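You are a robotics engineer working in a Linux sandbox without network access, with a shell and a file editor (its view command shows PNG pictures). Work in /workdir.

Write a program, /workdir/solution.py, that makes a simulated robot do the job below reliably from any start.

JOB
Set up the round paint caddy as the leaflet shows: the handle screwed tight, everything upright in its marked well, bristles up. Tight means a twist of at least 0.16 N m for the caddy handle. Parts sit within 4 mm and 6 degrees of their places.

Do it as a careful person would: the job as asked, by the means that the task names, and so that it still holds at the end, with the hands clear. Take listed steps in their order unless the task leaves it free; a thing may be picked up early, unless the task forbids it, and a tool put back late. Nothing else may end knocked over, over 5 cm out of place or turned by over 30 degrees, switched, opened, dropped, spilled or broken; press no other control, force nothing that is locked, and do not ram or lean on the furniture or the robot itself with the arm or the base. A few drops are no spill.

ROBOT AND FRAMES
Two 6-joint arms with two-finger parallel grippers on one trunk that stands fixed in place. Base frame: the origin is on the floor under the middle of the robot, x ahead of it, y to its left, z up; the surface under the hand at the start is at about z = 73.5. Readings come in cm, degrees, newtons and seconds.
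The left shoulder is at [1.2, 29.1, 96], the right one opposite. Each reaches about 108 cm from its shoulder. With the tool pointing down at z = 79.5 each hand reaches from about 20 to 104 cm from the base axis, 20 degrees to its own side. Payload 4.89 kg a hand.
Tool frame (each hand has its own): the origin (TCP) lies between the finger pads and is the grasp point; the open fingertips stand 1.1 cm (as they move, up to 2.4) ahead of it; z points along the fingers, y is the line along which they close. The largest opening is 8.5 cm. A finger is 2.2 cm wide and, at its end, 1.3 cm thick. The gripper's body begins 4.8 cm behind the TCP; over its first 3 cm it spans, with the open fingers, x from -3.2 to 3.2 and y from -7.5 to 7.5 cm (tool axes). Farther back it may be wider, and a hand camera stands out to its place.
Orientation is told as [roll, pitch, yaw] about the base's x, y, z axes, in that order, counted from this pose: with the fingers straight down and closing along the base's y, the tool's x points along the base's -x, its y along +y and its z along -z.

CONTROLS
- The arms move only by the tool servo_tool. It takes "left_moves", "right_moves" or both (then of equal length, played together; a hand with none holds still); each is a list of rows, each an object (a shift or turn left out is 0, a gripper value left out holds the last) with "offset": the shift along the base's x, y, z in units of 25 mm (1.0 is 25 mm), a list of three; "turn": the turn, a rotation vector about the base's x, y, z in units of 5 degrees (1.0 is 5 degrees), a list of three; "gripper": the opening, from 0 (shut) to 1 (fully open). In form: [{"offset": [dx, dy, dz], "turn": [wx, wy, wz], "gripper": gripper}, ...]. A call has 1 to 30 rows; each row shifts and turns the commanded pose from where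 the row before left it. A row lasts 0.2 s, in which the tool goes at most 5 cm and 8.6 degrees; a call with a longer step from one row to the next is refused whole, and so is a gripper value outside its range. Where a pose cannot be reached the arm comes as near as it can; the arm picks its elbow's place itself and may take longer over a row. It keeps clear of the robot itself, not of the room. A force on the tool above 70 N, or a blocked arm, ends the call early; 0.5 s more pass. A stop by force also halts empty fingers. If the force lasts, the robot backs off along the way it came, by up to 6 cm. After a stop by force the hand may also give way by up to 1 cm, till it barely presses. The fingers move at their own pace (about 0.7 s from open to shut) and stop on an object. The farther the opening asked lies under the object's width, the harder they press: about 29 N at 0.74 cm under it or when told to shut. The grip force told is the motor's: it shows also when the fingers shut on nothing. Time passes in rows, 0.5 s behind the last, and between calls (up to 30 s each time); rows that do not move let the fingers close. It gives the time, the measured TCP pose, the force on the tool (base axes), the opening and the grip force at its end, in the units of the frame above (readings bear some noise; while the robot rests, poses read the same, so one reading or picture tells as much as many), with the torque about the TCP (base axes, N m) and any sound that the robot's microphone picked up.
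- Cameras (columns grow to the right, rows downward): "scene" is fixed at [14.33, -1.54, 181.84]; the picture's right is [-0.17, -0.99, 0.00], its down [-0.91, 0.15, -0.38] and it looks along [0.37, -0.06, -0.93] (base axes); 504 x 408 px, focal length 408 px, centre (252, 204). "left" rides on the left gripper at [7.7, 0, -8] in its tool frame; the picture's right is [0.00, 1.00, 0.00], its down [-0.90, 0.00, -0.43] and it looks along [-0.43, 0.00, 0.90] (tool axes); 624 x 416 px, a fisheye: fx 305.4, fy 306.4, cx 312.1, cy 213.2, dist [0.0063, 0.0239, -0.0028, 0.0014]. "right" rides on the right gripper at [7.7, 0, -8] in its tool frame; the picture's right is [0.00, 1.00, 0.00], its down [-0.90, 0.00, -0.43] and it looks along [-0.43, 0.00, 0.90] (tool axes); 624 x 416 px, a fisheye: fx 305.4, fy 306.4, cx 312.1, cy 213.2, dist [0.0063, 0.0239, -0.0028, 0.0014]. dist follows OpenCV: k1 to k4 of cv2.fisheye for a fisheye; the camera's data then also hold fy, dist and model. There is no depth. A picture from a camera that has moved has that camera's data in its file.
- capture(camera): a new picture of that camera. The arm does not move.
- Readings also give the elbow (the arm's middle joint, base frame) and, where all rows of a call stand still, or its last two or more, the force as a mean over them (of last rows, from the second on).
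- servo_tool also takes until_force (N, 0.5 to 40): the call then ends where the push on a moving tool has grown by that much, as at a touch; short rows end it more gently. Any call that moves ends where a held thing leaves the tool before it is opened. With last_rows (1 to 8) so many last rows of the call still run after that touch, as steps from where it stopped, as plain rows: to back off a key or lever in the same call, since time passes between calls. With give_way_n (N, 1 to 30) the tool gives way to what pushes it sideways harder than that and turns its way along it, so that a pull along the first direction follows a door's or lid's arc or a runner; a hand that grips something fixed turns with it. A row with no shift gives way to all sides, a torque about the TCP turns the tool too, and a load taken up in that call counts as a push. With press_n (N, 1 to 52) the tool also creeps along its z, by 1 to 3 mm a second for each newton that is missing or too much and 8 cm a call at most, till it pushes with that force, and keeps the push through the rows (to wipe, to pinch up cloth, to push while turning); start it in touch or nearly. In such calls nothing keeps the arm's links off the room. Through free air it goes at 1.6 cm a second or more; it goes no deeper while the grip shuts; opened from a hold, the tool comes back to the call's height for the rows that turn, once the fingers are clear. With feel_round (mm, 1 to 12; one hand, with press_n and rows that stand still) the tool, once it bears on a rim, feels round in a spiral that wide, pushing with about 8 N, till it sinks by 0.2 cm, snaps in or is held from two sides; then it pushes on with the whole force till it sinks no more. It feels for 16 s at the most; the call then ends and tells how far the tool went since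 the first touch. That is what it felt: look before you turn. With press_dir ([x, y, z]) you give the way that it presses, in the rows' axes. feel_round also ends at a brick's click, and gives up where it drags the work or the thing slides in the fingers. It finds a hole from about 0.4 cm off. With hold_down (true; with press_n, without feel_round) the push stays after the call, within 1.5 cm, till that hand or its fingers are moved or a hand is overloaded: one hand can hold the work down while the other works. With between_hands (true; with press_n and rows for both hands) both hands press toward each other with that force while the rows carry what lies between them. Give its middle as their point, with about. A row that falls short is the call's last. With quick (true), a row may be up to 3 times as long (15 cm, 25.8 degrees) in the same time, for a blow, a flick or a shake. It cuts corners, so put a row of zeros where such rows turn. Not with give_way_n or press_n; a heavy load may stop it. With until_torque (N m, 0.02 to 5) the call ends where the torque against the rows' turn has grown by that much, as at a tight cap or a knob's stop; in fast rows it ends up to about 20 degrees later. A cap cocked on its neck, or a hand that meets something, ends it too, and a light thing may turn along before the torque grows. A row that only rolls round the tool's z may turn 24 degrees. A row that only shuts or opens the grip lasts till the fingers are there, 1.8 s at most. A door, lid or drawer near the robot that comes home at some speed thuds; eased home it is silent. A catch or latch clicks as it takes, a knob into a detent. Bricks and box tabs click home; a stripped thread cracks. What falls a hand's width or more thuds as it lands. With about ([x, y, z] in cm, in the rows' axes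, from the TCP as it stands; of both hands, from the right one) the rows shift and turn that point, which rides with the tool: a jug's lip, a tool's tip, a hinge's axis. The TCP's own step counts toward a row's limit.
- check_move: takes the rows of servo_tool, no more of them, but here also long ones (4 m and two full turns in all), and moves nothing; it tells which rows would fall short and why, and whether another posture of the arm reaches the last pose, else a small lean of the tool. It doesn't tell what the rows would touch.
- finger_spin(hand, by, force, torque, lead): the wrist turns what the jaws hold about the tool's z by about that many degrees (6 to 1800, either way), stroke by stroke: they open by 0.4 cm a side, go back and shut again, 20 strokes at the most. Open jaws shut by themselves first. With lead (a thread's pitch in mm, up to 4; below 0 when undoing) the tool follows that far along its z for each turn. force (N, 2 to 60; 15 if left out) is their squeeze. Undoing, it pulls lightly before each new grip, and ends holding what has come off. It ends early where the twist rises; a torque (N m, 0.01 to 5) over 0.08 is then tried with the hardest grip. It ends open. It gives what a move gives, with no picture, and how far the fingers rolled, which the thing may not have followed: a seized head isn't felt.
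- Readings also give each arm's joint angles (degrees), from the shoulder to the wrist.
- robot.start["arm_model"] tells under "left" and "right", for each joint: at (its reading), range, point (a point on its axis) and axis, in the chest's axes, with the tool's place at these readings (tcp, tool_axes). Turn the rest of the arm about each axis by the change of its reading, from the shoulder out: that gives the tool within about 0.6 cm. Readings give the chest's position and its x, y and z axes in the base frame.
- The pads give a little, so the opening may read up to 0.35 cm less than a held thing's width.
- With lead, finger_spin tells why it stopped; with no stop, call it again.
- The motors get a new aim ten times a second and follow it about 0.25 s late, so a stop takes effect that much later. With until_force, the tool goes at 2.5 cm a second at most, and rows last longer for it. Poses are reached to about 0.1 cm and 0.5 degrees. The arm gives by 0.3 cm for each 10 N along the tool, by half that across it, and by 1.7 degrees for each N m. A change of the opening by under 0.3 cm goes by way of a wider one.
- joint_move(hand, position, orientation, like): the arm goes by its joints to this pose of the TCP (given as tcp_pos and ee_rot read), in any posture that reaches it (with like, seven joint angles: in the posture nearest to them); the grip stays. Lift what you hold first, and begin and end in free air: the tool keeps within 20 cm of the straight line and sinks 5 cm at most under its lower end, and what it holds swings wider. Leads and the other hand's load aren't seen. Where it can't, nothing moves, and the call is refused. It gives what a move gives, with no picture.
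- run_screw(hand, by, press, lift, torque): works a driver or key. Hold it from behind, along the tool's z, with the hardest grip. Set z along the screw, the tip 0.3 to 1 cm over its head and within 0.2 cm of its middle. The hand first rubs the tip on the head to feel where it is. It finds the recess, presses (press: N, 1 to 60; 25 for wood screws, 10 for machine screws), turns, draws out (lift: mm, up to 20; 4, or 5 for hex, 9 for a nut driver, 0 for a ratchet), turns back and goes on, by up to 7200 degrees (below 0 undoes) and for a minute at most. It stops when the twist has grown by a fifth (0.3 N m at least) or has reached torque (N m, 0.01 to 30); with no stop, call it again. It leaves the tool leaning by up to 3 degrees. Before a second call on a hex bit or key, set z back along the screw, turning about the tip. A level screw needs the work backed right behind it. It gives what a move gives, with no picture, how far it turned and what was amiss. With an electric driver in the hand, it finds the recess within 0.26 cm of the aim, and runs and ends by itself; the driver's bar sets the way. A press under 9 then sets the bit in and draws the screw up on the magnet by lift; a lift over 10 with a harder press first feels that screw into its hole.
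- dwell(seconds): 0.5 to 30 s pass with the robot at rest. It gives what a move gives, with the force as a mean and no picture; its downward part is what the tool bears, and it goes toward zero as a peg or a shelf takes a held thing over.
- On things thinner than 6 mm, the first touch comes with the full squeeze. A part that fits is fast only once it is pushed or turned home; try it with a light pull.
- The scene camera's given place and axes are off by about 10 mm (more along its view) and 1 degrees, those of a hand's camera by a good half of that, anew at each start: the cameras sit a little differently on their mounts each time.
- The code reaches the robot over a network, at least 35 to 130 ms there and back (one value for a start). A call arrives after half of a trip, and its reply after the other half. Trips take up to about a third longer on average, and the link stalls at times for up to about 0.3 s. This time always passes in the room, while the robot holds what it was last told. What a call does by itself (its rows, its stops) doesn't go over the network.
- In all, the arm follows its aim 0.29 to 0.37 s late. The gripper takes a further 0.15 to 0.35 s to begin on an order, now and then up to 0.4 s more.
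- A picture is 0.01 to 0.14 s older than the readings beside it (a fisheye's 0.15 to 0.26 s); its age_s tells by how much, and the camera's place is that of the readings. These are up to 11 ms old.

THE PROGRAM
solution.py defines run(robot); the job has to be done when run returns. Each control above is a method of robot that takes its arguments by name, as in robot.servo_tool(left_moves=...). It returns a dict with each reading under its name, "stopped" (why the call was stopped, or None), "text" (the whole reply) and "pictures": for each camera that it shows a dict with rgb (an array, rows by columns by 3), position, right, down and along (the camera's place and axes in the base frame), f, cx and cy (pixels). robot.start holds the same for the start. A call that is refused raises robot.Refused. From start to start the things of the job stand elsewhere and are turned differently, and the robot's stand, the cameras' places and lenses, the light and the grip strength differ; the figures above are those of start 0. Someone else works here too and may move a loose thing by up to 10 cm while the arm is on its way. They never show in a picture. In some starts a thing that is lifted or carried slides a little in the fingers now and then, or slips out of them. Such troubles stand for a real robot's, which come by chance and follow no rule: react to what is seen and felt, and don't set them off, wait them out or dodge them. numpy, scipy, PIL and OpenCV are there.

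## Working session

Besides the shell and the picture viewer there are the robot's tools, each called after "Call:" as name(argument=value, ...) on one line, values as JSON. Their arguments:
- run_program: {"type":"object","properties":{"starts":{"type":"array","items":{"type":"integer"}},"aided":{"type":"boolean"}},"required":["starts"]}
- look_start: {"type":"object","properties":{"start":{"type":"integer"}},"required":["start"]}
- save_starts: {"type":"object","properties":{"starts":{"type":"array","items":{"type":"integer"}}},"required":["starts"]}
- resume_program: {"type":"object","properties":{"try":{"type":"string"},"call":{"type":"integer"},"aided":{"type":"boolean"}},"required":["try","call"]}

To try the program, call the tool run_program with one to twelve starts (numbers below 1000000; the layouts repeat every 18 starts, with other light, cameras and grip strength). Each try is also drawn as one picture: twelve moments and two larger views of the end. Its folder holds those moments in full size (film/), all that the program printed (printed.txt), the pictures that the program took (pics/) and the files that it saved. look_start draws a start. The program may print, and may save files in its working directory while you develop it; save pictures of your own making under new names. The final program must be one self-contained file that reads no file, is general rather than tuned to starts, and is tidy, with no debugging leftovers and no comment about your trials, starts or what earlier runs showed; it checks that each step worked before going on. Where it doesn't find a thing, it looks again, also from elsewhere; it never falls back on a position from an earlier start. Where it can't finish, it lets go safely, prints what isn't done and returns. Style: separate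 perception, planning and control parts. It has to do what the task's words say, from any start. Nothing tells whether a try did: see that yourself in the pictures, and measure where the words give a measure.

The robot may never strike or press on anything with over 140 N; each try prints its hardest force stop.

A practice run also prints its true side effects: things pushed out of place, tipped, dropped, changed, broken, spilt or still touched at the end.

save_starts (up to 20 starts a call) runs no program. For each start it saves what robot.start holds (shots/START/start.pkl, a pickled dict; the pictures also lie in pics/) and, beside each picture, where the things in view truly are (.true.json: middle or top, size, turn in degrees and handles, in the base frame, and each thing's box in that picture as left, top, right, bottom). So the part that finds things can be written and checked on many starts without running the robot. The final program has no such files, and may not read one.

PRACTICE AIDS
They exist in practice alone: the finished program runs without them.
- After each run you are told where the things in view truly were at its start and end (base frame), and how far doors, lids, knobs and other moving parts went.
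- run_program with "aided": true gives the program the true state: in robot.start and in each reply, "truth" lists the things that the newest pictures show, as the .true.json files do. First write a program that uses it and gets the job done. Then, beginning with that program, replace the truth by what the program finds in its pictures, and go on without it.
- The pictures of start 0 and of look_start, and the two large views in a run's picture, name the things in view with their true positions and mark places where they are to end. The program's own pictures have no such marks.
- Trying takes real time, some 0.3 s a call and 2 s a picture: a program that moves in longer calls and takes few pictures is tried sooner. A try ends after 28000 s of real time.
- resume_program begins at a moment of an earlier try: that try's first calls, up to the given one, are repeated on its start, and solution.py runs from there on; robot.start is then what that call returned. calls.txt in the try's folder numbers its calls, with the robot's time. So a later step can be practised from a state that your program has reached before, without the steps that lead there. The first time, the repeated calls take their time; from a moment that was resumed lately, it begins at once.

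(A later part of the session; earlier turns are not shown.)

Call:
run_program(starts=[0,4,6,9,7,13], aided=true)

```text
start 0: the program ran to its end; ended at 1014 s after 466 calls; force stops 0; side effects: none; picture: runs/013_start0/film.png
truly, at the start (base frame, cm): round paint caddy middle [58.5, -6.0, 76.3], turned -90.0 degrees; sealed base coat jar middle [43.1, -26.6, 77.2], turned 142.0 degrees; sealed silver glitter bottle middle [52.8, 27.6, 79.3], turned -42.0 degrees; sealed gold glitter bottle middle [50.8, -46.4, 79.3], turned 131.0 degrees; sealed silver metallic bottle middle [50.5, -24.3, 78.6], turned -87.0 degrees; sealed gold metallic bottle middle [53.1, 11.4, 78.6], turned 113.0 degrees; sealed pearl metallic bottle middle [51.5, 18.2, 78.6], turned 6.0 degrees; sealed flake pot middle [49.0, 40.1, 76.8], turned -11.0 degrees; blue mixing beaker middle [44.5, 18.8, 76.3], turned -174.0 degrees; fine detail brush middle [72.1, -29.3, 75.1], turned 10.0 degrees; narrow chip brush middle [67.7, -30.1, 75.1], turned 10.0 degrees; wide chip brush middle [61.0, -31.3, 75.1], turned 10.0 degrees; caddy handle middle [61.5, -44.3, 79.1], turned -122.0 degrees; little moon picture middle [69.5, -56.5, 79.8], turned -90.0 degrees; brass knob middle [55.0, -54.5, 74.4], turned 90.0 degrees; brass knob middle [48.0, -54.5, 74.4], turned 90.0 degrees
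truly, at the end (base frame, cm): round paint caddy middle [58.5, -6.0, 76.3], turned -90.0 degrees; sealed base coat jar middle [59.7, 3.3, 78.4], turned 133.0 degrees; sealed silver glitter bottle middle [54.1, 2.4, 80.5], turned -59.0 degrees; sealed gold glitter bottle middle [50.5, -1.1, 80.5], turned -170.0 degrees; sealed silver metallic bottle middle [49.1, -6.1, 79.8], turned -133.0 degrees; sealed gold metallic bottle middle [50.4, -10.8, 79.8], turned 102.0 degrees; sealed pearl metallic bottle middle [54.1, -14.3, 79.8], turned -37.0 degrees; sealed flake pot middle [59.3, -15.3, 78.0], turned -37.0 degrees; blue mixing beaker middle [64.8, -13.0, 77.5], turned 168.0 degrees; fine detail brush middle [67.6, -8.9, 83.1], turned -90.0 degrees; narrow chip brush middle [67.7, -4.6, 83.1], turned -81.0 degrees; wide chip brush middle [65.2, 0.3, 83.1], turned -47.0 degrees; caddy handle middle [58.5, -6.0, 83.5], turned -83.0 degrees; brass knob middle [48.0, -54.5, 74.4], turned 90.0 degrees; brass knob middle [55.0, -54.5, 74.4], turned 90.0 degrees; easel mast middle [54.0, -60.5, 74.2], turned -90.0 degrees
The caddy is set up.

start 4: the program ran to its end; ended at 1194 s after 552 calls; force stops 0; side effects: none; picture: runs/013_start4/film.png
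truly, at the start (base frame, cm): round paint caddy middle [82.1, -8.9, 76.3], turned -90.0 degrees; sealed base coat jar middle [68.2, -32.7, 77.2], turned -75.0 degrees; sealed silver glitter bottle middle [75.9, 8.7, 79.3], turned 50.0 degrees; sealed gold glitter bottle middle [65.0, -49.6, 79.3], turned -100.0 degrees; sealed silver metallic bottle middle [66.9, -41.7, 78.6], turned -12.0 degrees; sealed gold metallic bottle middle [76.7, 28.2, 78.6], turned 88.0 degrees; sealed pearl metallic bottle middle [78.1, 19.3, 78.6], turned -156.0 degrees; sealed flake pot middle [69.4, 28.9, 76.8], turned -94.0 degrees; blue mixing beaker middle [68.9, 16.0, 76.3], turned 98.0 degrees; fine detail brush middle [95.2, -41.4, 75.1], turned -17.0 degrees; narrow chip brush middle [90.9, -40.1, 75.1], turned -17.0 degrees; wide chip brush middle [84.4, -38.0, 75.1], turned -17.0 degrees; caddy handle middle [75.5, -30.0, 79.1], turned -82.0 degrees; brass knob middle [68.0, -59.5, 74.4], turned 90.0 degrees
truly, at the end (base frame, cm): round paint caddy middle [82.0, -8.9, 76.3], turned -90.0 degrees; sealed base coat jar middle [83.3, 0.5, 78.4], turned -49.0 degrees; sealed silver glitter bottle middle [77.6, -0.5, 80.5], turned 93.0 degrees; sealed gold glitter bottle middle [74.1, -3.9, 80.5], turned -42.0 degrees; sealed silver metallic bottle middle [72.6, -8.7, 79.8], turned 93.0 degrees; sealed gold metallic bottle middle [73.9, -13.7, 79.8], turned 58.0 degrees; sealed pearl metallic bottle middle [77.6, -17.1, 79.8], turned 177.0 degrees; sealed flake pot middle [82.7, -18.2, 78.0], turned -120.0 degrees; blue mixing beaker middle [88.3, -15.9, 77.5], turned 81.0 degrees; fine detail brush middle [91.0, -11.4, 83.1], turned 59.0 degrees; narrow chip brush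 middle [91.4, -7.5, 83.1], turned 99.0 degrees; wide chip brush middle [89.0, -2.4, 83.1], turned 133.0 degrees; caddy handle middle [82.0, -8.9, 83.5], turned -59.0 degrees; brass knob middle [68.0, -59.5, 74.4], turned 90.0 degrees; brass knob middle [75.0, -59.5, 74.4], turned 90.0 degrees; easel mast middle [74.0, -65.5, 74.2], turned -90.0 degrees
Trying again: the base coat jar is no longer where it was.
The caddy is set up.

start 6: the program ran to its end; ended at 747 s after 318 calls; force stops 0; side effects: none; picture: runs/013_start6/film.png
truly, at the start (base frame, cm): round paint caddy middle [61.1, 4.7, 76.3], turned -92.0 degrees; sealed base coat jar middle [60.6, -22.9, 77.2], turned -106.0 degrees; sealed silver glitter bottle middle [55.2, 31.4, 79.3], turned 147.0 degrees; sealed gold glitter bottle middle [57.8, -34.8, 79.3], turned -81.0 degrees; sealed silver metallic bottle middle [82.4, -2.8, 78.6], turned -132.0 degrees; sealed gold metallic bottle middle [65.2, 25.2, 78.6], turned -5.0 degrees; sealed pearl metallic bottle middle [63.2, 35.4, 78.6], turned -9.0 degrees; sealed flake pot middle [58.8, 23.7, 76.8], turned -116.0 degrees; blue mixing beaker middle [59.1, 43.7, 76.3], turned 2.0 degrees; fine detail brush middle [81.5, -22.7, 75.1], turned -3.0 degrees; narrow chip brush middle [77.0, -22.4, 75.1], turned -3.0 degrees; wide chip brush middle [70.3, -22.1, 75.1], turned -3.0 degrees; caddy handle middle [53.9, -13.2, 79.1], turned 16.0 degrees; little moon picture middle [74.5, -46.5, 79.8], turned -90.0 degrees; brass knob middle [60.0, -44.5, 74.4], turned 90.0 degrees; leaflet middle [79.1, 41.8, 86.8], turned -89.0 degrees
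truly, at the end (base frame, cm): round paint caddy middle [61.1, 4.6, 76.3], turned -92.0 degrees; sealed base coat jar middle [62.9, 14.0, 78.4], turned -83.0 degrees; sealed silver glitter bottle middle [57.1, 13.2, 80.5], turned 173.0 degrees; sealed gold glitter bottle middle [53.3, 9.8, 80.5], turned -54.0 degrees; sealed silver metallic bottle middle [82.4, -2.8, 78.6], turned -132.0 degrees; sealed gold metallic bottle middle [65.2, 25.2, 78.6], turned -5.0 degrees; sealed pearl metallic bottle middle [56.3, -3.5, 79.8], turned -9.0 degrees; sealed flake pot middle [61.6, -4.8, 78.0], turned -112.0 degrees; blue mixing beaker middle [67.1, -2.6, 77.5], turned -3.0 degrees; fine detail brush middle [81.5, -22.7, 75.1], turned -3.0 degrees; narrow chip brush middle [77.0, -22.4, 75.1], turned -3.0 degrees; wide chip brush middle [70.3, -22.1, 75.1], turned -3.0 degrees; caddy handle middle [61.1, 4.6, 83.5], turned 39.0 degrees; brass knob middle [53.0, -44.5, 74.4], turned 90.0 degrees; easel mast middle [59.0, -50.5, 74.2], turned -90.0 degrees; easel mast middle [59.0, -55.5, 74.2], turned -90.0 degrees
Trying again: the base coat jar is no longer where it was.
Trying again: no hand can take the gold metallic where it is.
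Trying again: no hand can take the gold metallic where it is.
Trying again: no hand can take the gold metallic where it is.
Trying again: no hand can take the gold metallic where it is.
Trying again: no hand can take the gold metallic where it is.
Trying again: no hand can take the gold metallic where it is.
Trying again: no hand can take the gold metallic where it is.
Trying again: no hand can take the gold metallic where it is.
Trying again: no hand can take the gold metallic where it is.
Trying again: no hand can take the gold metallic where it is.
Trying again: no hand can take the gold metallic where it is.
Trying again: no hand can take the gold metallic where it is.
Trying again: no hand can take the gold metallic where it is.
Trying again: no hand can take the gold metallic where it is.
Trying again: no hand can take the gold metallic where it is.
Trying again: no hand can take the gold metallic where it is.
Giving up: the gold metallic could not be put in its place.
Not done: gold metallic, silver metallic, wide brush, narrow brush, fine brush.

start 9: the program crashed; ended at 1903 s after 867 calls; force stops 0; side effects: none; picture: runs/013_start9/film.png
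truly, at the start (base frame, cm): round paint caddy middle [82.9, -1.5, 76.3], turned 0.0 degrees; sealed base coat jar middle [64.8, -20.5, 77.2], turned -6.0 degrees; sealed silver glitter bottle middle [64.7, 24.5, 79.3], turned 90.0 degrees; sealed gold glitter bottle middle [63.1, -41.7, 79.3], turned -90.0 degrees; sealed silver metallic bottle middle [69.7, -31.2, 78.6], turned -66.0 degrees; sealed gold metallic bottle middle [74.6, 18.5, 78.6], turned 8.0 degrees; sealed pearl metallic bottle middle [71.0, 42.8, 78.6], turned 93.0 degrees; sealed flake pot middle [79.6, 28.9, 76.8], turned 33.0 degrees; blue mixing beaker middle [67.0, 33.3, 76.3], turned -158.0 degrees; fine detail brush middle [97.5, -30.1, 75.1], turned -6.0 degrees; narrow chip brush middle [93.0, -29.6, 75.1], turned -6.0 degrees; wide chip brush middle [86.3, -28.9, 75.1], turned -6.0 degrees; caddy handle middle [75.7, -24.2, 79.1], turned 128.0 degrees; brass knob middle [68.0, -49.5, 74.4], turned 90.0 degrees
truly, at the end (base frame, cm): round paint caddy middle [82.9, -1.5, 76.3], turned 0.0 degrees; sealed base coat jar middle [73.6, -0.1, 78.4], turned 1.0 degrees; sealed silver glitter bottle middle [74.6, -5.7, 80.5], turned 27.0 degrees; sealed gold glitter bottle middle [78.0, -9.5, 80.5], turned -62.0 degrees; sealed silver metallic bottle middle [82.8, -10.9, 79.8], turned -66.0 degrees; sealed gold metallic bottle middle [87.7, -9.6, 79.8], turned 24.0 degrees; sealed pearl metallic bottle middle [91.2, -6.0, 79.8], turned 110.0 degrees; sealed flake pot middle [92.2, -0.7, 78.0], turned 7.0 degrees; blue mixing beaker middle [89.9, 4.7, 77.5], turned 167.0 degrees; fine detail brush middle [67.4, 17.8, 73.9], turned -180.0 degrees; narrow chip brush middle [81.5,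 7.8, 83.1], turned -171.0 degrees; wide chip brush middle [76.6, 5.5, 83.1], turned -138.0 degrees; caddy handle middle [82.9, -1.5, 83.5], turned 143.0 degrees; leaflet middle [93.9, 37.0, 86.8], turned -90.0 degrees
Trying again: the pearl metallic is no longer where it was.
Trying again: the pearl metallic is no longer where it was.
Trying again: the left hand has no clear way.
Trying again: the left hand has no clear way.
Trying again: the left hand has no clear way.
Trying again: the left hand has no clear way.
Trying again: the left hand has no clear way.
Trying again: the left hand has no clear way.
Trying again: the left hand has no clear way.
Trying again: the left hand has no clear way.
Trying again: the left hand has no clear way.
Trying again: the left hand has no clear way.
Traceback (most recent call last):
  File "solution.py", line 2174, in run
    try: _run(robot)
         ~~~~^^^^^^^
  File "solution.py", line 2091, in run
    install(worker, part)
    ~~~~~~~^^^^^^^^^^^^^^
  File "solution.py", line 2061, in install
    (seek if part in worker.scene.missing else transfer)(worker, part)
    ~~~~~~~~~~~~~~~~~~~~~~~~~~~~~~~~~~~~~~~~~~~~~~~~~~~~^^^^^^^^^^^^^^
  File "solution.py", line 2045, in transfer
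    worker.pick(pick)
    ~~~~~~~~~~~^^^^^^
  File "solution.py", line 1841, in pick
    self.close_on(arm, hold)
    ~~~~~~~~~~~~~^^^^^^^^^^^
  File "solution.py", line 2125, in g
    r = f(*a, **k)
  File "solution.py", line 1785, in close_on
    arm.move(hold.tool.drawn_back(0.8), stride=0.5, until_force=4.0)
    ~~~~~~~~^^^^^^^^^^^^^^^^^^^^^^^^^^^^^^^^^^^^^^^^^^^^^^^^^^^^^^^^
  File "solution.py", line 1630, in move
    return self.play(rows, **options)
           ~~~~~~~~~^^^^^^^^^^^^^^^^^
  File "solution.py", line 1604, in play
    stopped = self.body.call("servo_tool", **{f"{self.hand}_moves": rows[:MOST_ROWS]}, **options)
  File "solution.py", line 2126, in g
    if after: after(r, *a, **k)
              ~~~~~^^^^^^^^^^^^
  File "solution.py", line 2132, in _call
    if body.state['clock'] > 1900: raise SystemError('too long')
                                   ^^^^^^^^^^^^^^^^^^^^^^^^^^^^^
SystemError: too long

start 7: the program ran to its end; ended at 1085 s after 502 calls; force stops 0; side effects: none; picture: runs/013_start7/film.png
truly, at the start (base frame, cm): round paint caddy middle [68.5, -11.0, 76.3], turned -90.0 degrees; sealed base coat jar middle [66.2, -32.6, 77.2], turned 179.0 degrees; sealed silver glitter bottle middle [52.3, 21.4, 79.3], turned 61.0 degrees; sealed gold glitter bottle middle [63.5, -46.1, 79.3], turned 174.0 degrees; sealed silver metallic bottle middle [56.2, -49.4, 78.6], turned 74.0 degrees; sealed gold metallic bottle middle [55.1, 8.0, 78.6], turned 149.0 degrees; sealed pearl metallic bottle middle [67.3, 19.4, 78.6], turned 4.0 degrees; sealed flake pot middle [59.8, 15.4, 76.8], turned -79.0 degrees; blue mixing beaker middle [60.2, 34.4, 76.3], turned 70.0 degrees; fine detail brush middle [87.0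, -38.7, 75.1], turned -3.0 degrees; narrow chip brush middle [82.5, -38.5, 75.1], turned -3.0 degrees; wide chip brush middle [75.7, -38.1, 75.1], turned -3.0 degrees; caddy handle middle [59.4, -36.9, 79.1], turned 157.0 degrees; brass knob middle [58.0, -59.5, 74.4], turned 90.0 degrees; brass knob middle [65.0, -59.5, 74.4], turned 90.0 degrees; brush rest middle [80.6, -37.3, 74.3], turned -93.0 degrees
truly, at the end (base frame, cm): round paint caddy middle [68.5, -11.0, 76.3], turned -90.0 degrees; sealed base coat jar middle [69.9, -1.8, 78.4], turned -159.0 degrees; sealed silver glitter bottle middle [64.1, -2.6, 80.5], turned 43.0 degrees; sealed gold glitter bottle middle [60.5, -6.0, 80.5], turned -142.0 degrees; sealed silver metallic bottle middle [59.1, -10.9, 79.8], turned -167.0 degrees; sealed gold metallic bottle middle [60.4, -15.7, 79.8], turned 135.0 degrees; sealed pearl metallic bottle middle [64.0, -19.4, 79.8], turned 21.0 degrees; sealed flake pot middle [69.3, -20.4, 78.0], turned -103.0 degrees; blue mixing beaker middle [74.8, -17.9, 77.5], turned 53.0 degrees; fine detail brush middle [77.4, -13.9, 83.1], turned 71.0 degrees; narrow chip brush middle [77.7, -9.6, 83.1], turned -81.0 degrees; wide chip brush middle [75.4, -4.6, 83.1], turned -47.0 degrees; caddy handle middle [68.5, -11.0, 83.5], turned -165.0 degrees; brass knob middle [58.0, -59.5, 74.4], turned 90.0 degrees; brass knob middle [65.0, -59.5, 74.4], turned 90.0 degrees; easel mast middle [64.0, -65.5, 74.2], turned -90.0 degrees
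The caddy is set up.

start 13: the program crashed; ended at 337 s after 111 calls; force stops 0; side effects: none; picture: runs/013_start13/film.png
truly, at the start (base frame, cm): round paint caddy middle [75.6, -4.8, 76.3], turned -93.0 degrees; sealed base coat jar middle [66.3, -24.9, 77.2], turned -173.0 degrees; sealed silver glitter bottle middle [57.9, 10.4, 79.3], turned 13.0 degrees; sealed gold glitter bottle middle [78.6, -47.0, 79.3], turned 128.0 degrees; sealed silver metallic bottle middle [68.8, -32.6, 78.6], turned 124.0 degrees; sealed gold metallic bottle middle [75.1, 31.8, 78.6], turned 95.0 degrees; sealed pearl metallic bottle middle [58.0, 19.1, 78.6], turned 5.0 degrees; sealed flake pot middle [63.9, 20.7, 76.8], turned 172.0 degrees; blue mixing beaker middle [71.7, 15.6, 76.3], turned -157.0 degrees; fine detail brush middle [88.7, -33.2, 75.1], turned 2.0 degrees; narrow chip brush middle [84.2, -33.4, 75.1], turned 2.0 degrees; wide chip brush middle [77.4, -33.7, 75.1], turned 2.0 degrees; caddy handle middle [61.7, -41.6, 79.1], turned 11.0 degrees; brass knob middle [63.0, -54.5, 74.4], turned 90.0 degrees; brass knob middle [70.0, -54.5, 74.4], turned 90.0 degrees; brush rest middle [82.1, -32.4, 74.3], turned -88.0 degrees
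truly, at the end (base frame, cm): round paint caddy middle [75.6, -4.8, 76.3], turned -93.0 degrees; sealed base coat jar middle [66.3, -24.9, 77.2], turned -173.0 degrees; sealed silver glitter bottle middle [57.9, 10.4, 79.3], turned 13.0 degrees; sealed gold glitter bottle middle [78.6, -47.0, 79.3], turned 128.0 degrees; sealed silver metallic bottle middle [68.8, -32.6, 78.6], turned 124.0 degrees; sealed gold metallic bottle middle [75.1, 31.8, 78.6], turned 95.0 degrees; sealed pearl metallic bottle middle [58.0, 19.1, 78.6], turned 5.0 degrees; sealed flake pot middle [63.5, 20.4, 76.8], turned 156.0 degrees; blue mixing beaker middle [81.6, -12.1, 77.5], turned -178.0 degrees; fine detail brush middle [88.7, -33.2, 75.1], turned 2.0 degrees; narrow chip brush middle [84.2, -33.4, 75.1], turned 2.0 degrees; wide chip brush middle [77.4, -33.7, 75.1], turned 2.0 degrees; caddy handle middle [75.6, -4.8, 83.5], turned 50.0 degrees; leaflet middle [89.5, 32.1, 86.8], turned -89.0 degrees; brass knob middle [63.0, -54.5, 74.4], turned 90.0 degrees; easel mast middle [69.0, -60.5, 74.2], turned -90.0 degrees
Trying again: the flake pot slipped out of the fingers.
Traceback (most recent call last):
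  File "solution.py", line 2174, in run
    try: _run(robot)
         ~~~~^^^^^^^
  File "solution.py", line 2091, in run
    install(worker, part)
    ~~~~~~~^^^^^^^^^^^^^^
  File "solution.py", line 2061, in install
    (seek if part in worker.scene.missing else transfer)(worker, part)
    ~~~~~~~~~~~~~~~~~~~~~~~~~~~~~~~~~~~~~~~~~~~~~~~~~~~~^^^^^^^^^^^^^^
  File "solution.py", line 2033, in seek
    if part is not HANDLE and sits_well(scene, views, part):
                              ~~~~~~~~~^^^^^^^^^^^^^^^^^^^^
  File "solution.py", line 1080, in sits_well
    pose, seat = seat_fit(scene, views, part), scene.caddy @ seat_of(part)
                 ~~~~~~~~^^^^^^^^^^^^^^^^^^^^
  File "solution.py", line 2126, in g
    if after: after(r, *a, **k)
              ~~~~~^^^^^^^^^^^^
  File "solution.py", line 2163, in <lambda>
    wrap(G, 'seat_fit', lambda r, sc, views, p: log(' seat', p.name, ix(views), r and (r.place - sc.pose_of(p).place, 'lean %.1f' % angle_between(r.z, Z)), STATE['q'][p], mid(p, sc.pose_of(p)), tr(p)))
                                                                                                                                                                                  ~~~~~~~~~~^^^
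  File "solution.py", line 886, in pose_of
    return self.caddy @ seat_of(part) if part in self.seated else self.loose[part]
                                                                  ~~~~~~~~~~^^^^^^
KeyError: Part(name='flake pot', kind='pot', well_angle=5.0, well_radius=2.28, profile=((2.05, 0.0, 'silver'), (2.18, 0.3, 'silver'), (2.18, 2.5, 'silver'), (2.2, 4.5, 'pearl'), (2.06, 5.2, 'pearl'), (2.06, 6.5, 'black'), (1.98, 6.6, 'black')))
```

```bash
cd /workdir; grep -h END runs/013*/log.txt; cp -r src src_v013; grep -A45 -m1 "PLAN fine" runs/013_start9/log.txt | cut -c1-200; grep -B8 -m1 "no hand can" runs/013_start6/log.txt | cut -c1-200;  grep -A14 -m1 "PLAN pearl" runs/013_start9/log.txt | cut -c1-170
```

```text
[466] END t 1013.8 cpu 137
[111] END t 337.3 cpu 63
[552] END t 1193.4 cpu 148
[318] END t 747.4 cpu 126
[502] END t 1084.6 cpu 136
[867] END t 1903.3 cpu 288
[454] PLAN fine brush right lean 90 cost 7.8  t 960.8 cpu 138 mem 318 15:19
[458]  recheck v103 missing [] [ 97.54 -30.14  75.1 ] moved [-0.02 -0.02  0.  ] sh 0.85 pr 0.92 TRUE [97.5, -30.1, 75.1] tilt 90 yaw -6.0
[468]  grip r [ 96.64 -27.63  76.84] [ 35.6   0.  -95.8] F[-0.1  0.1 -0.5] o0.75 width 0.80 err [ 0.01  0.09 -0.06]
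[471] PASS_OVER
[477]   held v106,105 LOCATE foot [6.05 0.   2.04] d [ 0.06  0.   -0.06] swing 0.2 share 0.68 mid [ 70.34 -21.5   88.07] [ 70.32 -21.55  88.03] TRUE [70.4, -21.5, 88.0] tilt 35 yaw 81.0
[482]  grip l [ 70.37 -18.96  91.68] [-22.2 -27.7 -49.2] F[-0.1 -1.3  0.3] o0.73 width 0.80 err [-0.02  0.02  0.02]
[488]   held v108,107 LOCATE foot [-0.07 -0.   12.81] d [-0.01 -0.   -0.07] swing 0.5 share 0.94 mid [ 70.35 -21.53  88.01] [ 70.4  -21.54  88.11] TRUE [70.4, -21.5, 88.0] tilt 35 yaw 81.0
[489] >>> Trying again: the left hand has no clear way.
[489] PUT_AWAY
[489] SET_DOWN
[495]  recheck v109 missing [] [67.29 17.67 73.92] moved [0.04 0.01 0.  ] sh 0.84 pr 0.94 TRUE [67.3, 17.8, 73.9] tilt 90 yaw 0.0
[495] PLAN fine brush right lean 90 cost 4.5  t 1049.0 cpu 151 mem 318 15:21
[499]  recheck v110 missing [] [67.42 17.72 73.92] moved [0.14 0.04 0.  ] sh 0.94 pr 0.94 TRUE [67.3, 17.8, 73.9] tilt 90 yaw 0.0
[505]  grip r [67.47 20.14 75.98] [  0.3   0.2 -90.5] F[-0.5  0.1  0.5] o0.77 width 0.80 err [ 0.02  0.04 -0.04]
[508] PASS_OVER
[515]   held v113,112 LOCATE foot [6.   0.   1.91] d [ 0.03  0.   -0.17] swing 0.7 share 0.55 mid [ 70.32 -21.32  87.99] [ 70.26 -21.37  88.  ] TRUE [70.3, -21.3, 87.9] tilt 55 yaw 172.0
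[526]  grip l [ 70.32 -17.66  90.49] [-36.4 -44.8 -44.7] F[-0.7 -0.3 -0.3] o0.75 width 0.80 err [0.04 0.02 0.04]
[532]   held v115,114 LOCATE foot [-0.08 -0.   12.86] d [ 0.04 -0.   -0.  ] swing 0.6 share 0.79 mid [ 70.26 -21.33  88.01] [ 70.29 -21.36  88.05] TRUE [70.3, -21.4, 88.0] tilt 56 yaw 171.0
[533] >>> Trying again: the left hand has no clear way.
[533] PUT_AWAY
[533] SET_DOWN
[539]  recheck v116 missing [] [67.32 17.68 73.92] moved [0.01 0.02 0.  ] sh 0.83 pr 0.93 TRUE [67.3, 17.8, 73.9] tilt 90 yaw -180.0
[539] PLAN fine brush right lean 90 cost 4.5  t 1145.3 cpu 165 mem 318 15:24
[543]  recheck v117 missing [] [67.44 17.73 73.92] moved [0.13 0.04 0.  ] sh 0.83 pr 0.93 TRUE [67.3, 17.8, 73.9] tilt 90 yaw -180.0
[551]  grip r [67.41 20.12 75.99] [  0.    0.3 -89.8] F[0.1 0.1 0. ] o0.76 width 0.80 err [-0.01 -0.03 -0.05]
[554] PASS_OVER
[561]   held v120,119 LOCATE foot [6.05 0.   1.98] d [ 0.05  0.   -0.12] swing 0.5 share 0.60 mid [ 70.11 -21.27  87.92] [ 70.06 -21.33  87.91] TRUE [70.1, -21.3, 87.9] tilt 55 yaw -117.0
[566]  grip l [ 70.12 -17.58  90.54] [-35.7 -45.4 -45.2] F[ 0.7 -0.3  0.6] o0.76 width 0.80 err [-0.03 -0.02 -0.08]
[572]   held v122,121 LOCATE foot [ 0.05 -0.   12.94] d [ 0.01 -0.   -0.03] swing 0.7 share 0.81 mid [ 70.05 -21.34  87.92] [ 70.09 -21.35  88.  ] TRUE [70.1, -21.4, 87.9] tilt 55 yaw -116.0
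[573] >>> Trying again: the left hand has no clear way.
[573] PUT_AWAY
[573] SET_DOWN
[579]  recheck v123 missing [] [67.23 17.63 73.92] moved [-0.03 -0.03  0.  ] sh 0.86 pr 0.92 TRUE [67.2, 17.7, 73.9] tilt 90 yaw 180.0
[579] PLAN fine brush right lean 90 cost 4.4  t 1234.9 cpu 180 mem 318 15:26
[583]  recheck v124 missing [] [67.34 17.69 73.92] moved [0.13 0.05 0.  ] sh 0.94 pr 0.93 TRUE [67.2, 17.7, 73.9] tilt 90 yaw 180.0
[588]  grip r [67.4  20.14 75.93] [  0.    0.1 -90.4] F[ 0.  -1.   0.2] o0.72 width 0.80 err [0.05 0.05 0.01]
[591] PASS_OVER
[598]   held v127,126 LOCATE foot [6.02 0.   1.92] d [ 0.07  0.   -0.1 ] swing 0.6 share 0.65 mid [ 70.34 -21.35  88.02] [ 70.32 -21.42  87.99] TRUE [70.4, -21.4, 88.0] tilt 55 yaw -9.0
[604]  grip l [ 70.44 -17.68  90.58] [-35.9 -45.1 -45.3] F[ 0.2 -0.6  0.3] o0.77 width 0.80 err [-0.02  0.06 -0.05]
[610]   held v129,128 LOCATE foot [-0.    0.   12.95] d [-0.01  0.    0.  ] swing 0.1 share 0.79 mid [ 70.35 -21.4   87.96] [ 70.36 -21.41  87.98] TRUE [70.4, -21.4, 88.0] tilt 55 yaw -9.0
[611] >>> Trying again: the left hand has no clear way.
[611] PUT_AWAY
[611] SET_DOWN
[617]  recheck v130 missing [] [67.35 17.76 73.92] moved [0.08 0.1  0.  ] sh 0.83 pr 0.93 TRUE [67.4, 17.8, 73.9] tilt 90 yaw 0.0
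[617] PLAN fine brush right lean 90 cost 4.5  t 1323.2 cpu 194 mem 318 15:28
[621]  recheck v131 missing [] [67.46 17.77 73.92] moved [0.12 0.01 0.  ] sh 0.91 pr 0.93 TRUE [67.4, 17.8, 73.9] tilt 90 yaw 0.0
[289]   SLID
[289] SHOW_LOAD
[295]   held v61,60 LOCATE foot [0.04 0.   7.8 ] d [-0.04  0.    0.44] swing -0.6 share 0.57 mid [54.57 24.72 93.1 ] [54.56 24.72 92.66] TRUE [54.5, 24.7, 92.6] tilt 0 yaw -9.0
[302]   stop servo_tool stopped in row 13 (left hand): the force on the tool changed by as muc [] l [56.43 -3.42 85.4 ] [-0.1  0.4 -0.2] F[ 0.7  0.4 -0.8] o3.43 
[302]  lower left 2.90 err [-0.06  0.03  2.9 ] l [56.43 -3.42 85.4 ] [-0.1  0.4 -0.2] F[ 0.7  0.4 -0.8] o3.43
[311]   stop servo_tool stopped in row 25 (left hand): the force on the tool changed by as muc [] l [56.51 -3.44 82.58] [-0.1  0.6 -0.2] F[-0.6  0.  -0.2] o3.43 
[311]  lower left 0.08 err [-0.03  0.02  0.08] l [56.51 -3.44 82.58] [-0.1  0.6 -0.2] F[-0.6  0.  -0.2] o3.43
[317]  seat pearl metallic v65 (array([-0.11, -0.01,  0.  ]), 'lean 0.0') sh 0.76 pr 0.98 [56.42 -3.48 79.8 ] TRUE [56.3, -3.5, 79.8] tilt 0 yaw -9.0
[317] >>> Trying again: no hand can take the gold metallic where it is.
[193] PLAN pearl metallic left lean 0 cost 0.5 relay [ 67.29 -18.34  73.5 ] t 467.8 cpu 81 mem 318 15:09
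[196]  recheck v42 missing [] [71.02 42.89 78.6 ] moved [-0.08 -0.13  0.  ] sh 0.82 pr 0.98 TRUE [71.0, 42.8, 78.6] tilt 0 yaw 93.0
[202]  grip l [70.99 42.88 80.82] [ 0.1  0.  14.9] F[-0.1  1.1  0.4] o3.43 width 3.36 err [ 0.03 -0.   -0.02]
[205] SET_DOWN
[210]   stop servo_tool stopped in row 18 (left hand): the force on the tool changed by as muc [] l [ 67.26 -18.33  80.86] [  0.2   0.1 -30.1] F[0.1 0.6 0.2] o3.43 
[214]  recheck v45 missing [] [ 67.32 -18.31  78.6 ] moved [0.04 0.02 0.  ] sh 0.67 pr 0.95 TRUE [67.3, -18.3, 78.6] tilt 0 yaw 49.0
[214] PLAN pearl metallic right lean 30 cost 1.5  t 511.2 cpu 84 mem 318 15:10
[218]  recheck v46 missing ['pearl metallic'] [ 67.32 -18.31  78.6 ] moved [0. 0. 0.] sh 0.62 pr 0.43 TRUE [67.3, -18.3, 78.6] tilt 0 yaw 49.0
[218] >>> Trying again: the pearl metallic is no longer where it was.
[230]  seat pearl metallic v47,48,49,50 None sh 0.29 pr 0.00 [ 67.32 -18.31  78.6 ] TRUE [67.3, -18.3, 78.6] tilt 0 yaw 49.0
[230]  recheck v47,48,49,50 missing []
[230]  find_missing v47,48,49,50 missing [] {}
[230] PLAN pearl metallic right lean 30 cost 1.5  t 543.4 cpu 91 mem 318 15:10
[233]  recheck v51 missing ['pearl metallic'] [ 67.32 -18.27  78.6 ] moved [0. 0. 0.] sh 0.62 pr 0.43 TRUE [67.3, -18.3, 78.6] tilt 0 yaw 49.0
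[233] >>> Trying again: the pearl metallic is no longer where it was.
```

View /workdir/runs/013_start4/film.png

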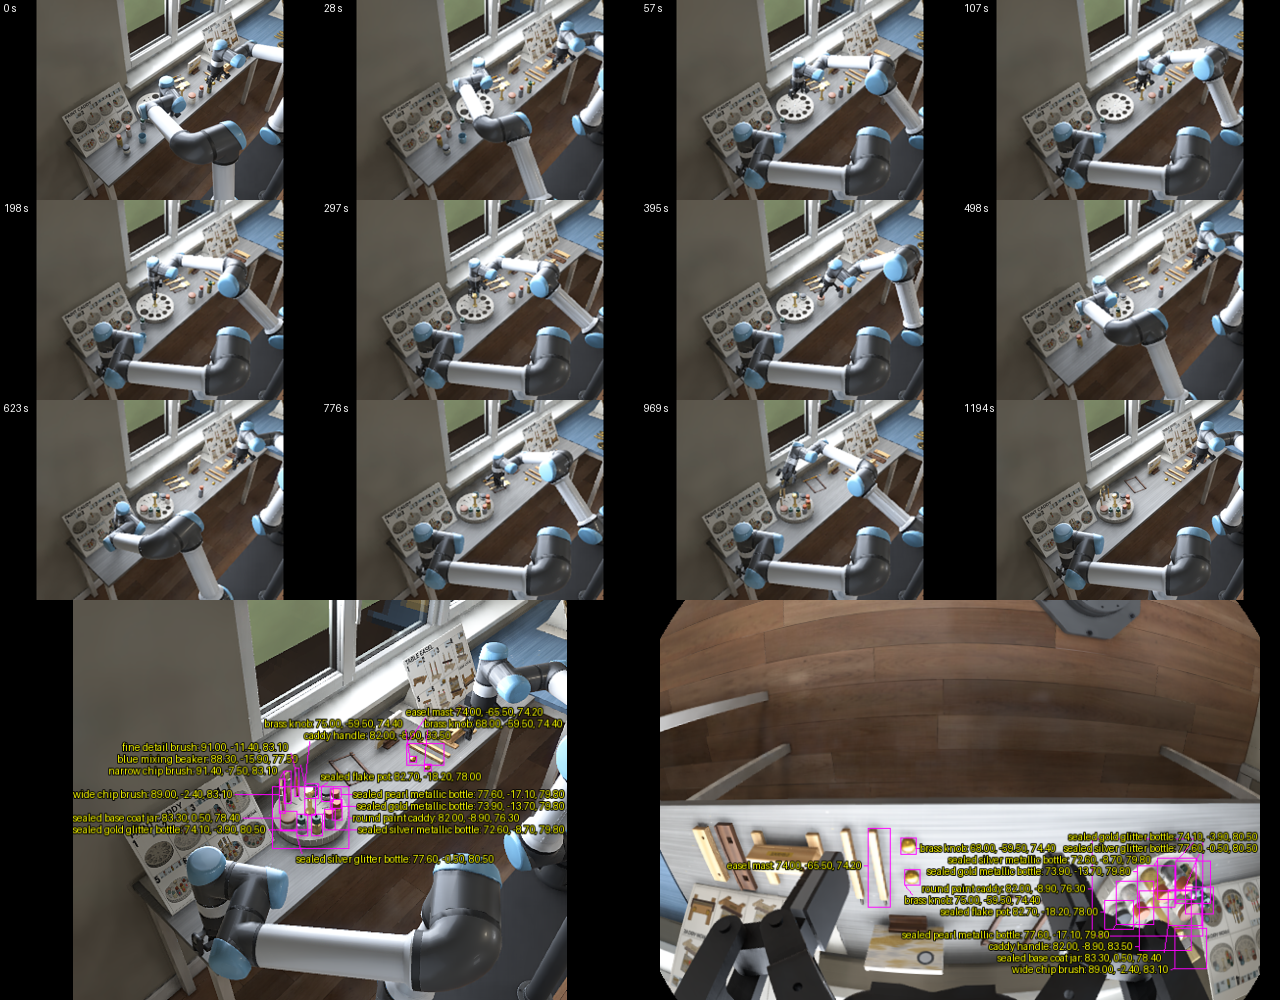

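```bash
cd /workdir && wc -l src/*.py dev.py && cat src/p0_base.py
```

```text
   320 src/p0_base.py
   239 src/p1a_views.py
    44 src/p1b_table.py
   262 src/p1c_parts.py
   259 src/p1d_scene.py
   158 src/p2a_arm.py
   282 src/p2b_plans.py
   115 src/p3a_robot.py
   282 src/p3b_skills.py
   145 src/p4_job.py
    72 dev.py
  2178 total
"""Sets up the round paint caddy as its leaflet shows.

Lengths are in cm, angles in degrees, forces in N; places are in the robot's base frame.
Parts of this file: geometry, dimensions, perception, planning, control, the job.
"""
from dataclasses import dataclass
from functools import cached_property, lru_cache
from itertools import product

import cv2
import numpy as np
from scipy import ndimage
from scipy.optimize import least_squares, linear_sum_assignment
from scipy.spatial.transform import Rotation


# ======================================================================================
# Geometry
# ======================================================================================

X, Y, Z = np.eye(3)
FINGERS_DOWN = np.diag([-1.0, 1.0, -1.0])
HANDS = ("left", "right")
SIDE = {"left": 1.0, "right": -1.0}
OTHER = {"left": "right", "right": "left"}


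class Trouble(Exception):
    """A step did not work."""


class DeadEnd(Trouble):
    """A step did not work, and trying it again would not help."""


def length(v):
    return np.sqrt((v * v).sum(axis=-1))


def unit(v):
    return v / (length(v)[..., None] + 1e-12)


def cross(a, b):
    return a[..., [1, 2, 0]] * b[..., [2, 0, 1]] - a[..., [2, 0, 1]] * b[..., [1, 2, 0]]


def heading(angle):
    """The level unit vector(s) at an angle from the x axis."""
    a = np.radians(angle)
    return np.stack([np.cos(a), np.sin(a), np.zeros_like(a)], axis=-1)


def bearing(v):
    return float(np.degrees(np.arctan2(v[1], v[0])))


def wrapped(angle):
    return (angle + 180.0) % 360.0 - 180.0


def angle_between(a, b):
    return float(np.degrees(np.arccos(np.clip(unit(a) @ unit(b), -1.0, 1.0))))


def turn(rotation_vector):
    return cv2.Rodrigues(np.radians(np.asarray(rotation_vector, float)))[0]


def turn_vector(matrix):
    return Rotation.from_matrix(matrix).as_rotvec(degrees=True)


def turn_onto(a, b):
    """The shortest rotation that takes direction a to direction b."""
    return turn(unit(cross(a, b)) * angle_between(a, b))


def axes_from(z, y):
    """Axes with this z, and a y as near to the given one as can be."""
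    z = unit(z)
    x = unit(cross(y, z))
    return np.column_stack([x, cross(z, x), z])


def tool_axes(yaw, lean=0.0):
    """Fingers down; with a lean above 0 the wrist leans to the camera's side."""
    return turn(Z * yaw) @ turn(-Y * lean) @ FINGERS_DOWN


class Pose:
    """A place and axes. pose @ pose composes; pose @ points maps points out of the frame."""

    def __init__(self, place=(0.0, 0.0, 0.0), axes=None):
        self.place = np.array(place, float)
        self.axes = np.eye(3) if axes is None else np.array(axes, float)

    x = property(lambda self: self.axes[:, 0])
    y = property(lambda self: self.axes[:, 1])
    z = property(lambda self: self.axes[:, 2])

    def __matmul__(self, other):
        if isinstance(other, Pose):
            return Pose(self @ other.place, self.axes @ other.axes)
        return np.asarray(other, float) @ self.axes.T + self.place

    def inverse(self):
        return Pose(-self.place @ self.axes, self.axes.T)

    def shifted(self, shift):
        return Pose(self.place + shift, self.axes)

    def at_height(self, z):
        return self.shifted(Z * (z - self.place[2]))

    def drawn_back(self, distance):
        return self.shifted(-distance * self.z)

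    def spun(self, angle):
        return Pose(self.place, self.axes @ turn(Z * angle))


def same_pose(a, b, within=0.05):
    """Whether no point near two poses lies farther apart in them than about `within`."""
    return length(a.place - b.place) < within and np.abs(a.axes - b.axes).max() < within / 15.0


@dataclass
class Solid:
    """A box with these half sizes or, if round, a cylinder along the z of its pose."""
    pose: Pose
    half: tuple
    round: bool = False

    def distance(self, points):
        q = np.abs((points - self.pose.place) @ self.pose.axes)
        if self.round:
            q = np.stack([np.hypot(q[..., 0], q[..., 1]), q[..., 2]], axis=-1) - self.half[1:]
        else:
            q = q - self.half
        return length(np.maximum(q, 0.0)) + np.minimum(q.max(axis=-1), 0.0)

    @cached_property
    def bounds(self):
        reach = np.abs(self.pose.axes) @ self.half
        return np.array([self.pose.place - reach, self.pose.place + reach])

    def surface(self, step):
        """Points on the surface, about a step apart."""
        ticks = [np.linspace(-h, h, int(np.ceil(2 * h / step)) + 1) for h in self.half]
        if self.round:
            ring = heading(np.linspace(0, 360, max(6, int(6.3 * self.half[0] / step)), endpoint=False)) * self.half[0]
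            ends = [ring * share + Z * z for share in (0.0, 0.5) for z in (-self.half[2], self.half[2])]
            return self.pose @ np.unique(np.vstack([ring + Z * z for z in ticks[2]] + ends), axis=0)
        grid = np.stack(np.meshgrid(*ticks), axis=-1).reshape(-1, 3)
        return self.pose @ grid[np.isclose(np.abs(grid), self.half).any(axis=1)]

    def moved(self, pose):
        return Solid(pose @ self.pose, self.half, self.round)


def box(low, high):
    low, high = np.array(low, float), np.array(high, float)
    return Solid(Pose((low + high) / 2), tuple(np.abs(high - low) / 2))


def rod(start, end, radius):
    start, end = np.array(start, float), np.array(end, float)
    along = end - start
    axes = axes_from(along, np.eye(3)[np.argmin(np.abs(along))])
    return Solid(Pose((start + end) / 2, axes), (radius, radius, length(along) / 2), True)


# ======================================================================================
# Dimensions of the kit, the workplace and the robot
# ======================================================================================

TABLE_Z = 73.5
CADDY_RADIUS, CADDY_HEIGHT, STUD_HEIGHT = 13.2, 4.4, 1.3
CADDY_TOP = TABLE_Z + CADDY_HEIGHT
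WELL_CIRCLE = 9.4
WELL_DEPTH = 3.2
SLOT_HALF = (0.44, 0.84)            # along the caddy's radius, and across it
REST_HEIGHT, RAILS = 1.2, (2.8, 11.9)      # the rails' places along the brushes on them


@dataclass(frozen=True)
class Part:
    """A part of the kit. Its frame has the origin in its foot and z up along it as it stands;
    a flat brush is wide along its y."""
    name: str
    kind: str
    well_angle: float               # where its well lies on the caddy; None for the stud
    well_radius: float              # None for a slot
    profile: tuple                  # (half width, z, colour of the band that ends there), from the foot up

    height = property(lambda self: self.profile[-1][1])
    radius = property(lambda self: max(ring[0] for ring in self.profile))
    flat = property(lambda self: self.kind.endswith("chip brush"))
    is_brush = property(lambda self: self.kind.endswith("brush"))

    def half_width(self, z):
        return np.interp(z, [ring[1] for ring in self.profile], [ring[0] for ring in self.profile])

    def half_depth(self, z):
        return np.minimum(self.half_width(z), BRUSH_HALF_THICK) if self.flat else self.half_width(z)

    def colour_at(self, z):
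        return next(colour for _, top, colour in self.profile if top >= min(z, self.height))

    @lru_cache(maxsize=None)
    def solids(self):
        bands = [(max(a[0], b[0]), a[1], b[1]) for a, b in zip(self.profile, self.profile[1:]) if b[1] > a[1]]
        merged = bands[:1]
        for r, low, high in bands[1:]:
            if abs(r - merged[-1][0]) < 0.3 or merged[-1][2] - merged[-1][1] < 0.4:
                merged[-1] = (max(r, merged[-1][0]), merged[-1][1], high)
            else:
                merged.append((r, low, high))
        if self.flat:
            return [box((-BRUSH_HALF_THICK, -r, low), (BRUSH_HALF_THICK, r, high)) for r, low, high in merged]
        return [rod(Z * low, Z * high, r) for r, low, high in merged]


def bands(colour, *rings):
    return tuple((half_width, z, colour) for half_width, z in rings)


def metallic(colour):
    return (bands(colour, (1.55, 0.0), (1.68, 0.2), (1.68, 7.2), (1.35, 7.8))
            + bands("orange", (1.36, 10.1), (1.28, 10.2)))


def glitter(colour):
    return (bands(colour, (1.55, 0.0), (1.68, 0.2), (1.68, 7.4), (1.36, 8.0))
            + bands("green", (1.36, 10.1), (1.3, 10.2), (0.45, 10.21), (0.22, 11.6)))


def chip_brush(half_width):
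    return (bands("wood", (0.7, 0.0), (0.8, 0.2), (0.8, 7.4), (half_width, 9.9), (half_width, 10.9))
            + bands("steel", (half_width, 13.3)) + bands("wood", (half_width, 16.8)))


BRUSH_HALF_THICK = 0.42
HANDLE = Part("caddy handle", "handle", None, None,
              bands("brass", (1.62, 0.0), (1.66, 0.5), (0.8, 1.8), (0.73, 8.0), (1.76, 9.2), (1.76, 10.5), (1.2, 11.2)))
VESSELS = (
    Part("mixing beaker", "beaker", 42.0, 2.55, bands("blue", (2.3, 0.0), (2.42, 0.25), (2.47, 5.3), (2.35, 5.6))),
    Part("flake pot", "pot", 5.0, 2.28, bands("silver", (2.05, 0.0), (2.18, 0.3), (2.18, 2.5))
         + bands("pearl", (2.2, 4.5), (2.06, 5.2)) + bands("black", (2.06, 6.5), (1.98, 6.6))),
    Part("base coat jar", "jar", 172.0, 2.88, bands("pearl", (2.62, 0.0), (2.82, 0.35), (2.82, 5.2), (2.68, 6.0))
         + bands("clay", (2.68, 7.3), (2.6, 7.4))),
    Part("gold glitter", "glitter", 239.0, 1.81, glitter("gold")),
    Part("silver glitter", "glitter", 208.0, 1.81, glitter("silver")),
    Part("pearl metallic", "metallic", 332.0, 1.81, metallic("pearl")),
    Part("gold metallic", "metallic", 301.0, 1.81, metallic("gold")),
    Part("silver metallic", "metallic", 270.0, 1.81, metallic("silver")),
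)
BRUSHES = (
    Part("wide brush", "wide chip brush", 133.0, None, chip_brush(2.55)),
    Part("narrow brush", "narrow chip brush", 99.0, None, chip_brush(1.3)),
    Part("fine brush", "round brush", 74.0, 0.45, bands("amber", (0.28, 0.0), (0.4, 1.5), (0.4, 12.7))
         + bands("steel", (0.3, 15.0)) + bands("amber", (0.25, 15.8), (0.05, 16.8))),
)
PARTS = (HANDLE,) + VESSELS + BRUSHES    # in the order of the leaflet's steps
TALLEST_VESSEL = max(part.height for part in VESSELS)


def seat_of(part):
    """The pose in which a part sits, in the caddy's frame (origin in the middle of its top)."""
    if part is HANDLE:
        return Pose()
    return Pose(heading(part.well_angle) * WELL_CIRCLE - Z * WELL_DEPTH, turn(Z * part.well_angle))


def furniture(corner):
    """The fixed surroundings, given the table's front left corner."""
    lean = turn(Y * 30.0)
    leaflet = Solid(Pose(np.array([23.1, -23.6, 0.0]) + lean @ (1.0, 0.0, 15.5), lean), (1.0, 22.5, 15.5))
    return [solid.moved(corner) for solid in (
        box((0.0, 0.0, -4.0), (46.0, -200.0, 0.0)),                 # table
        box((45.5, 30.0, 0.0), (60.0, -200.0, 120.0)),              # wall
        box((38.8, -43.0, 11.6), (50.0, -200.0, 14.5)),             # window sill
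        leaflet,
        box((28.1, -104.6, 0.0), (30.1, -120.2, 12.0)),             # framed picture
        box((25.4, -108.2, 0.0), (32.8, -116.6, 3.2)),              # its holder
        box((5.0, -109.0, 0.0), (24.0, -135.0, 2.0)),               # easel parts
        box((23.0, -124.0, 0.0), (46.0, -175.0, 27.0)),             # easel leaflet
    )]


FULL_OPENING = 8.5
CAMERA_IN_TOOL = Pose((7.7, 0.0, -8.0), axes_from(np.array([-0.43, 0.0, 0.9]), np.array([-0.9, 0.0, -0.43])))
BASE_AXIS = np.array([6.0, 42.0, 96.0])     # of the left arm, at the shoulder's height
UPPER_ARM, FOREARM, WRIST_OFFSET, WRIST_LINK, TOOL_LENGTH = 42.5, 39.2, 13.4, 10.0, 24.2


def fingertip_reach(opening):
    """How far the fingertips stand ahead of the TCP; they advance as the hand shuts."""
    return 1.1 + 0.94 * (np.sqrt(5.715 ** 2 - (opening / 2 - 0.5) ** 2) - 4.31)


def finger_solids(opening):
    tip, inner = fingertip_reach(opening), opening / 2
    return [solid for s in (-1, 1) for solid in (
        box((-1.1, s * inner, tip - 3.8), (1.1, s * (inner + 1.3), tip)),
        box((-1.4, s * inner, tip - 6.0), (1.4, s * (inner + 2.0), tip - 3.0)),
        box((-1.95, s * 0.9, -6.5), (1.95, s * (inner + 1.0), tip - 4.6)),
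        box((-1.4, s * inner, -6.5), (1.4, s * (inner + 3.2), tip - 4.4)))]


def hand_solids(opening):
    """The gripper with its camera, in the tool's frame."""
    knuckles = max(6.4, opening / 2 + 3.3)
    return finger_solids(opening) + [
        box((-3.2, -3.7, -7.8), (3.2, 3.7, -4.8)),
        box((-1.6, -knuckles, -9.6), (1.6, knuckles, -4.8)),
        rod(-7.8 * Z, -TOOL_LENGTH * Z, 4.2),
        box((3.0, -1.2, -13.5), (8.0, 1.2, -9.5)),
        box((-2.3, -2.3, -3.6), (2.3, 2.3, 0.2)).moved(CAMERA_IN_TOOL)]
```

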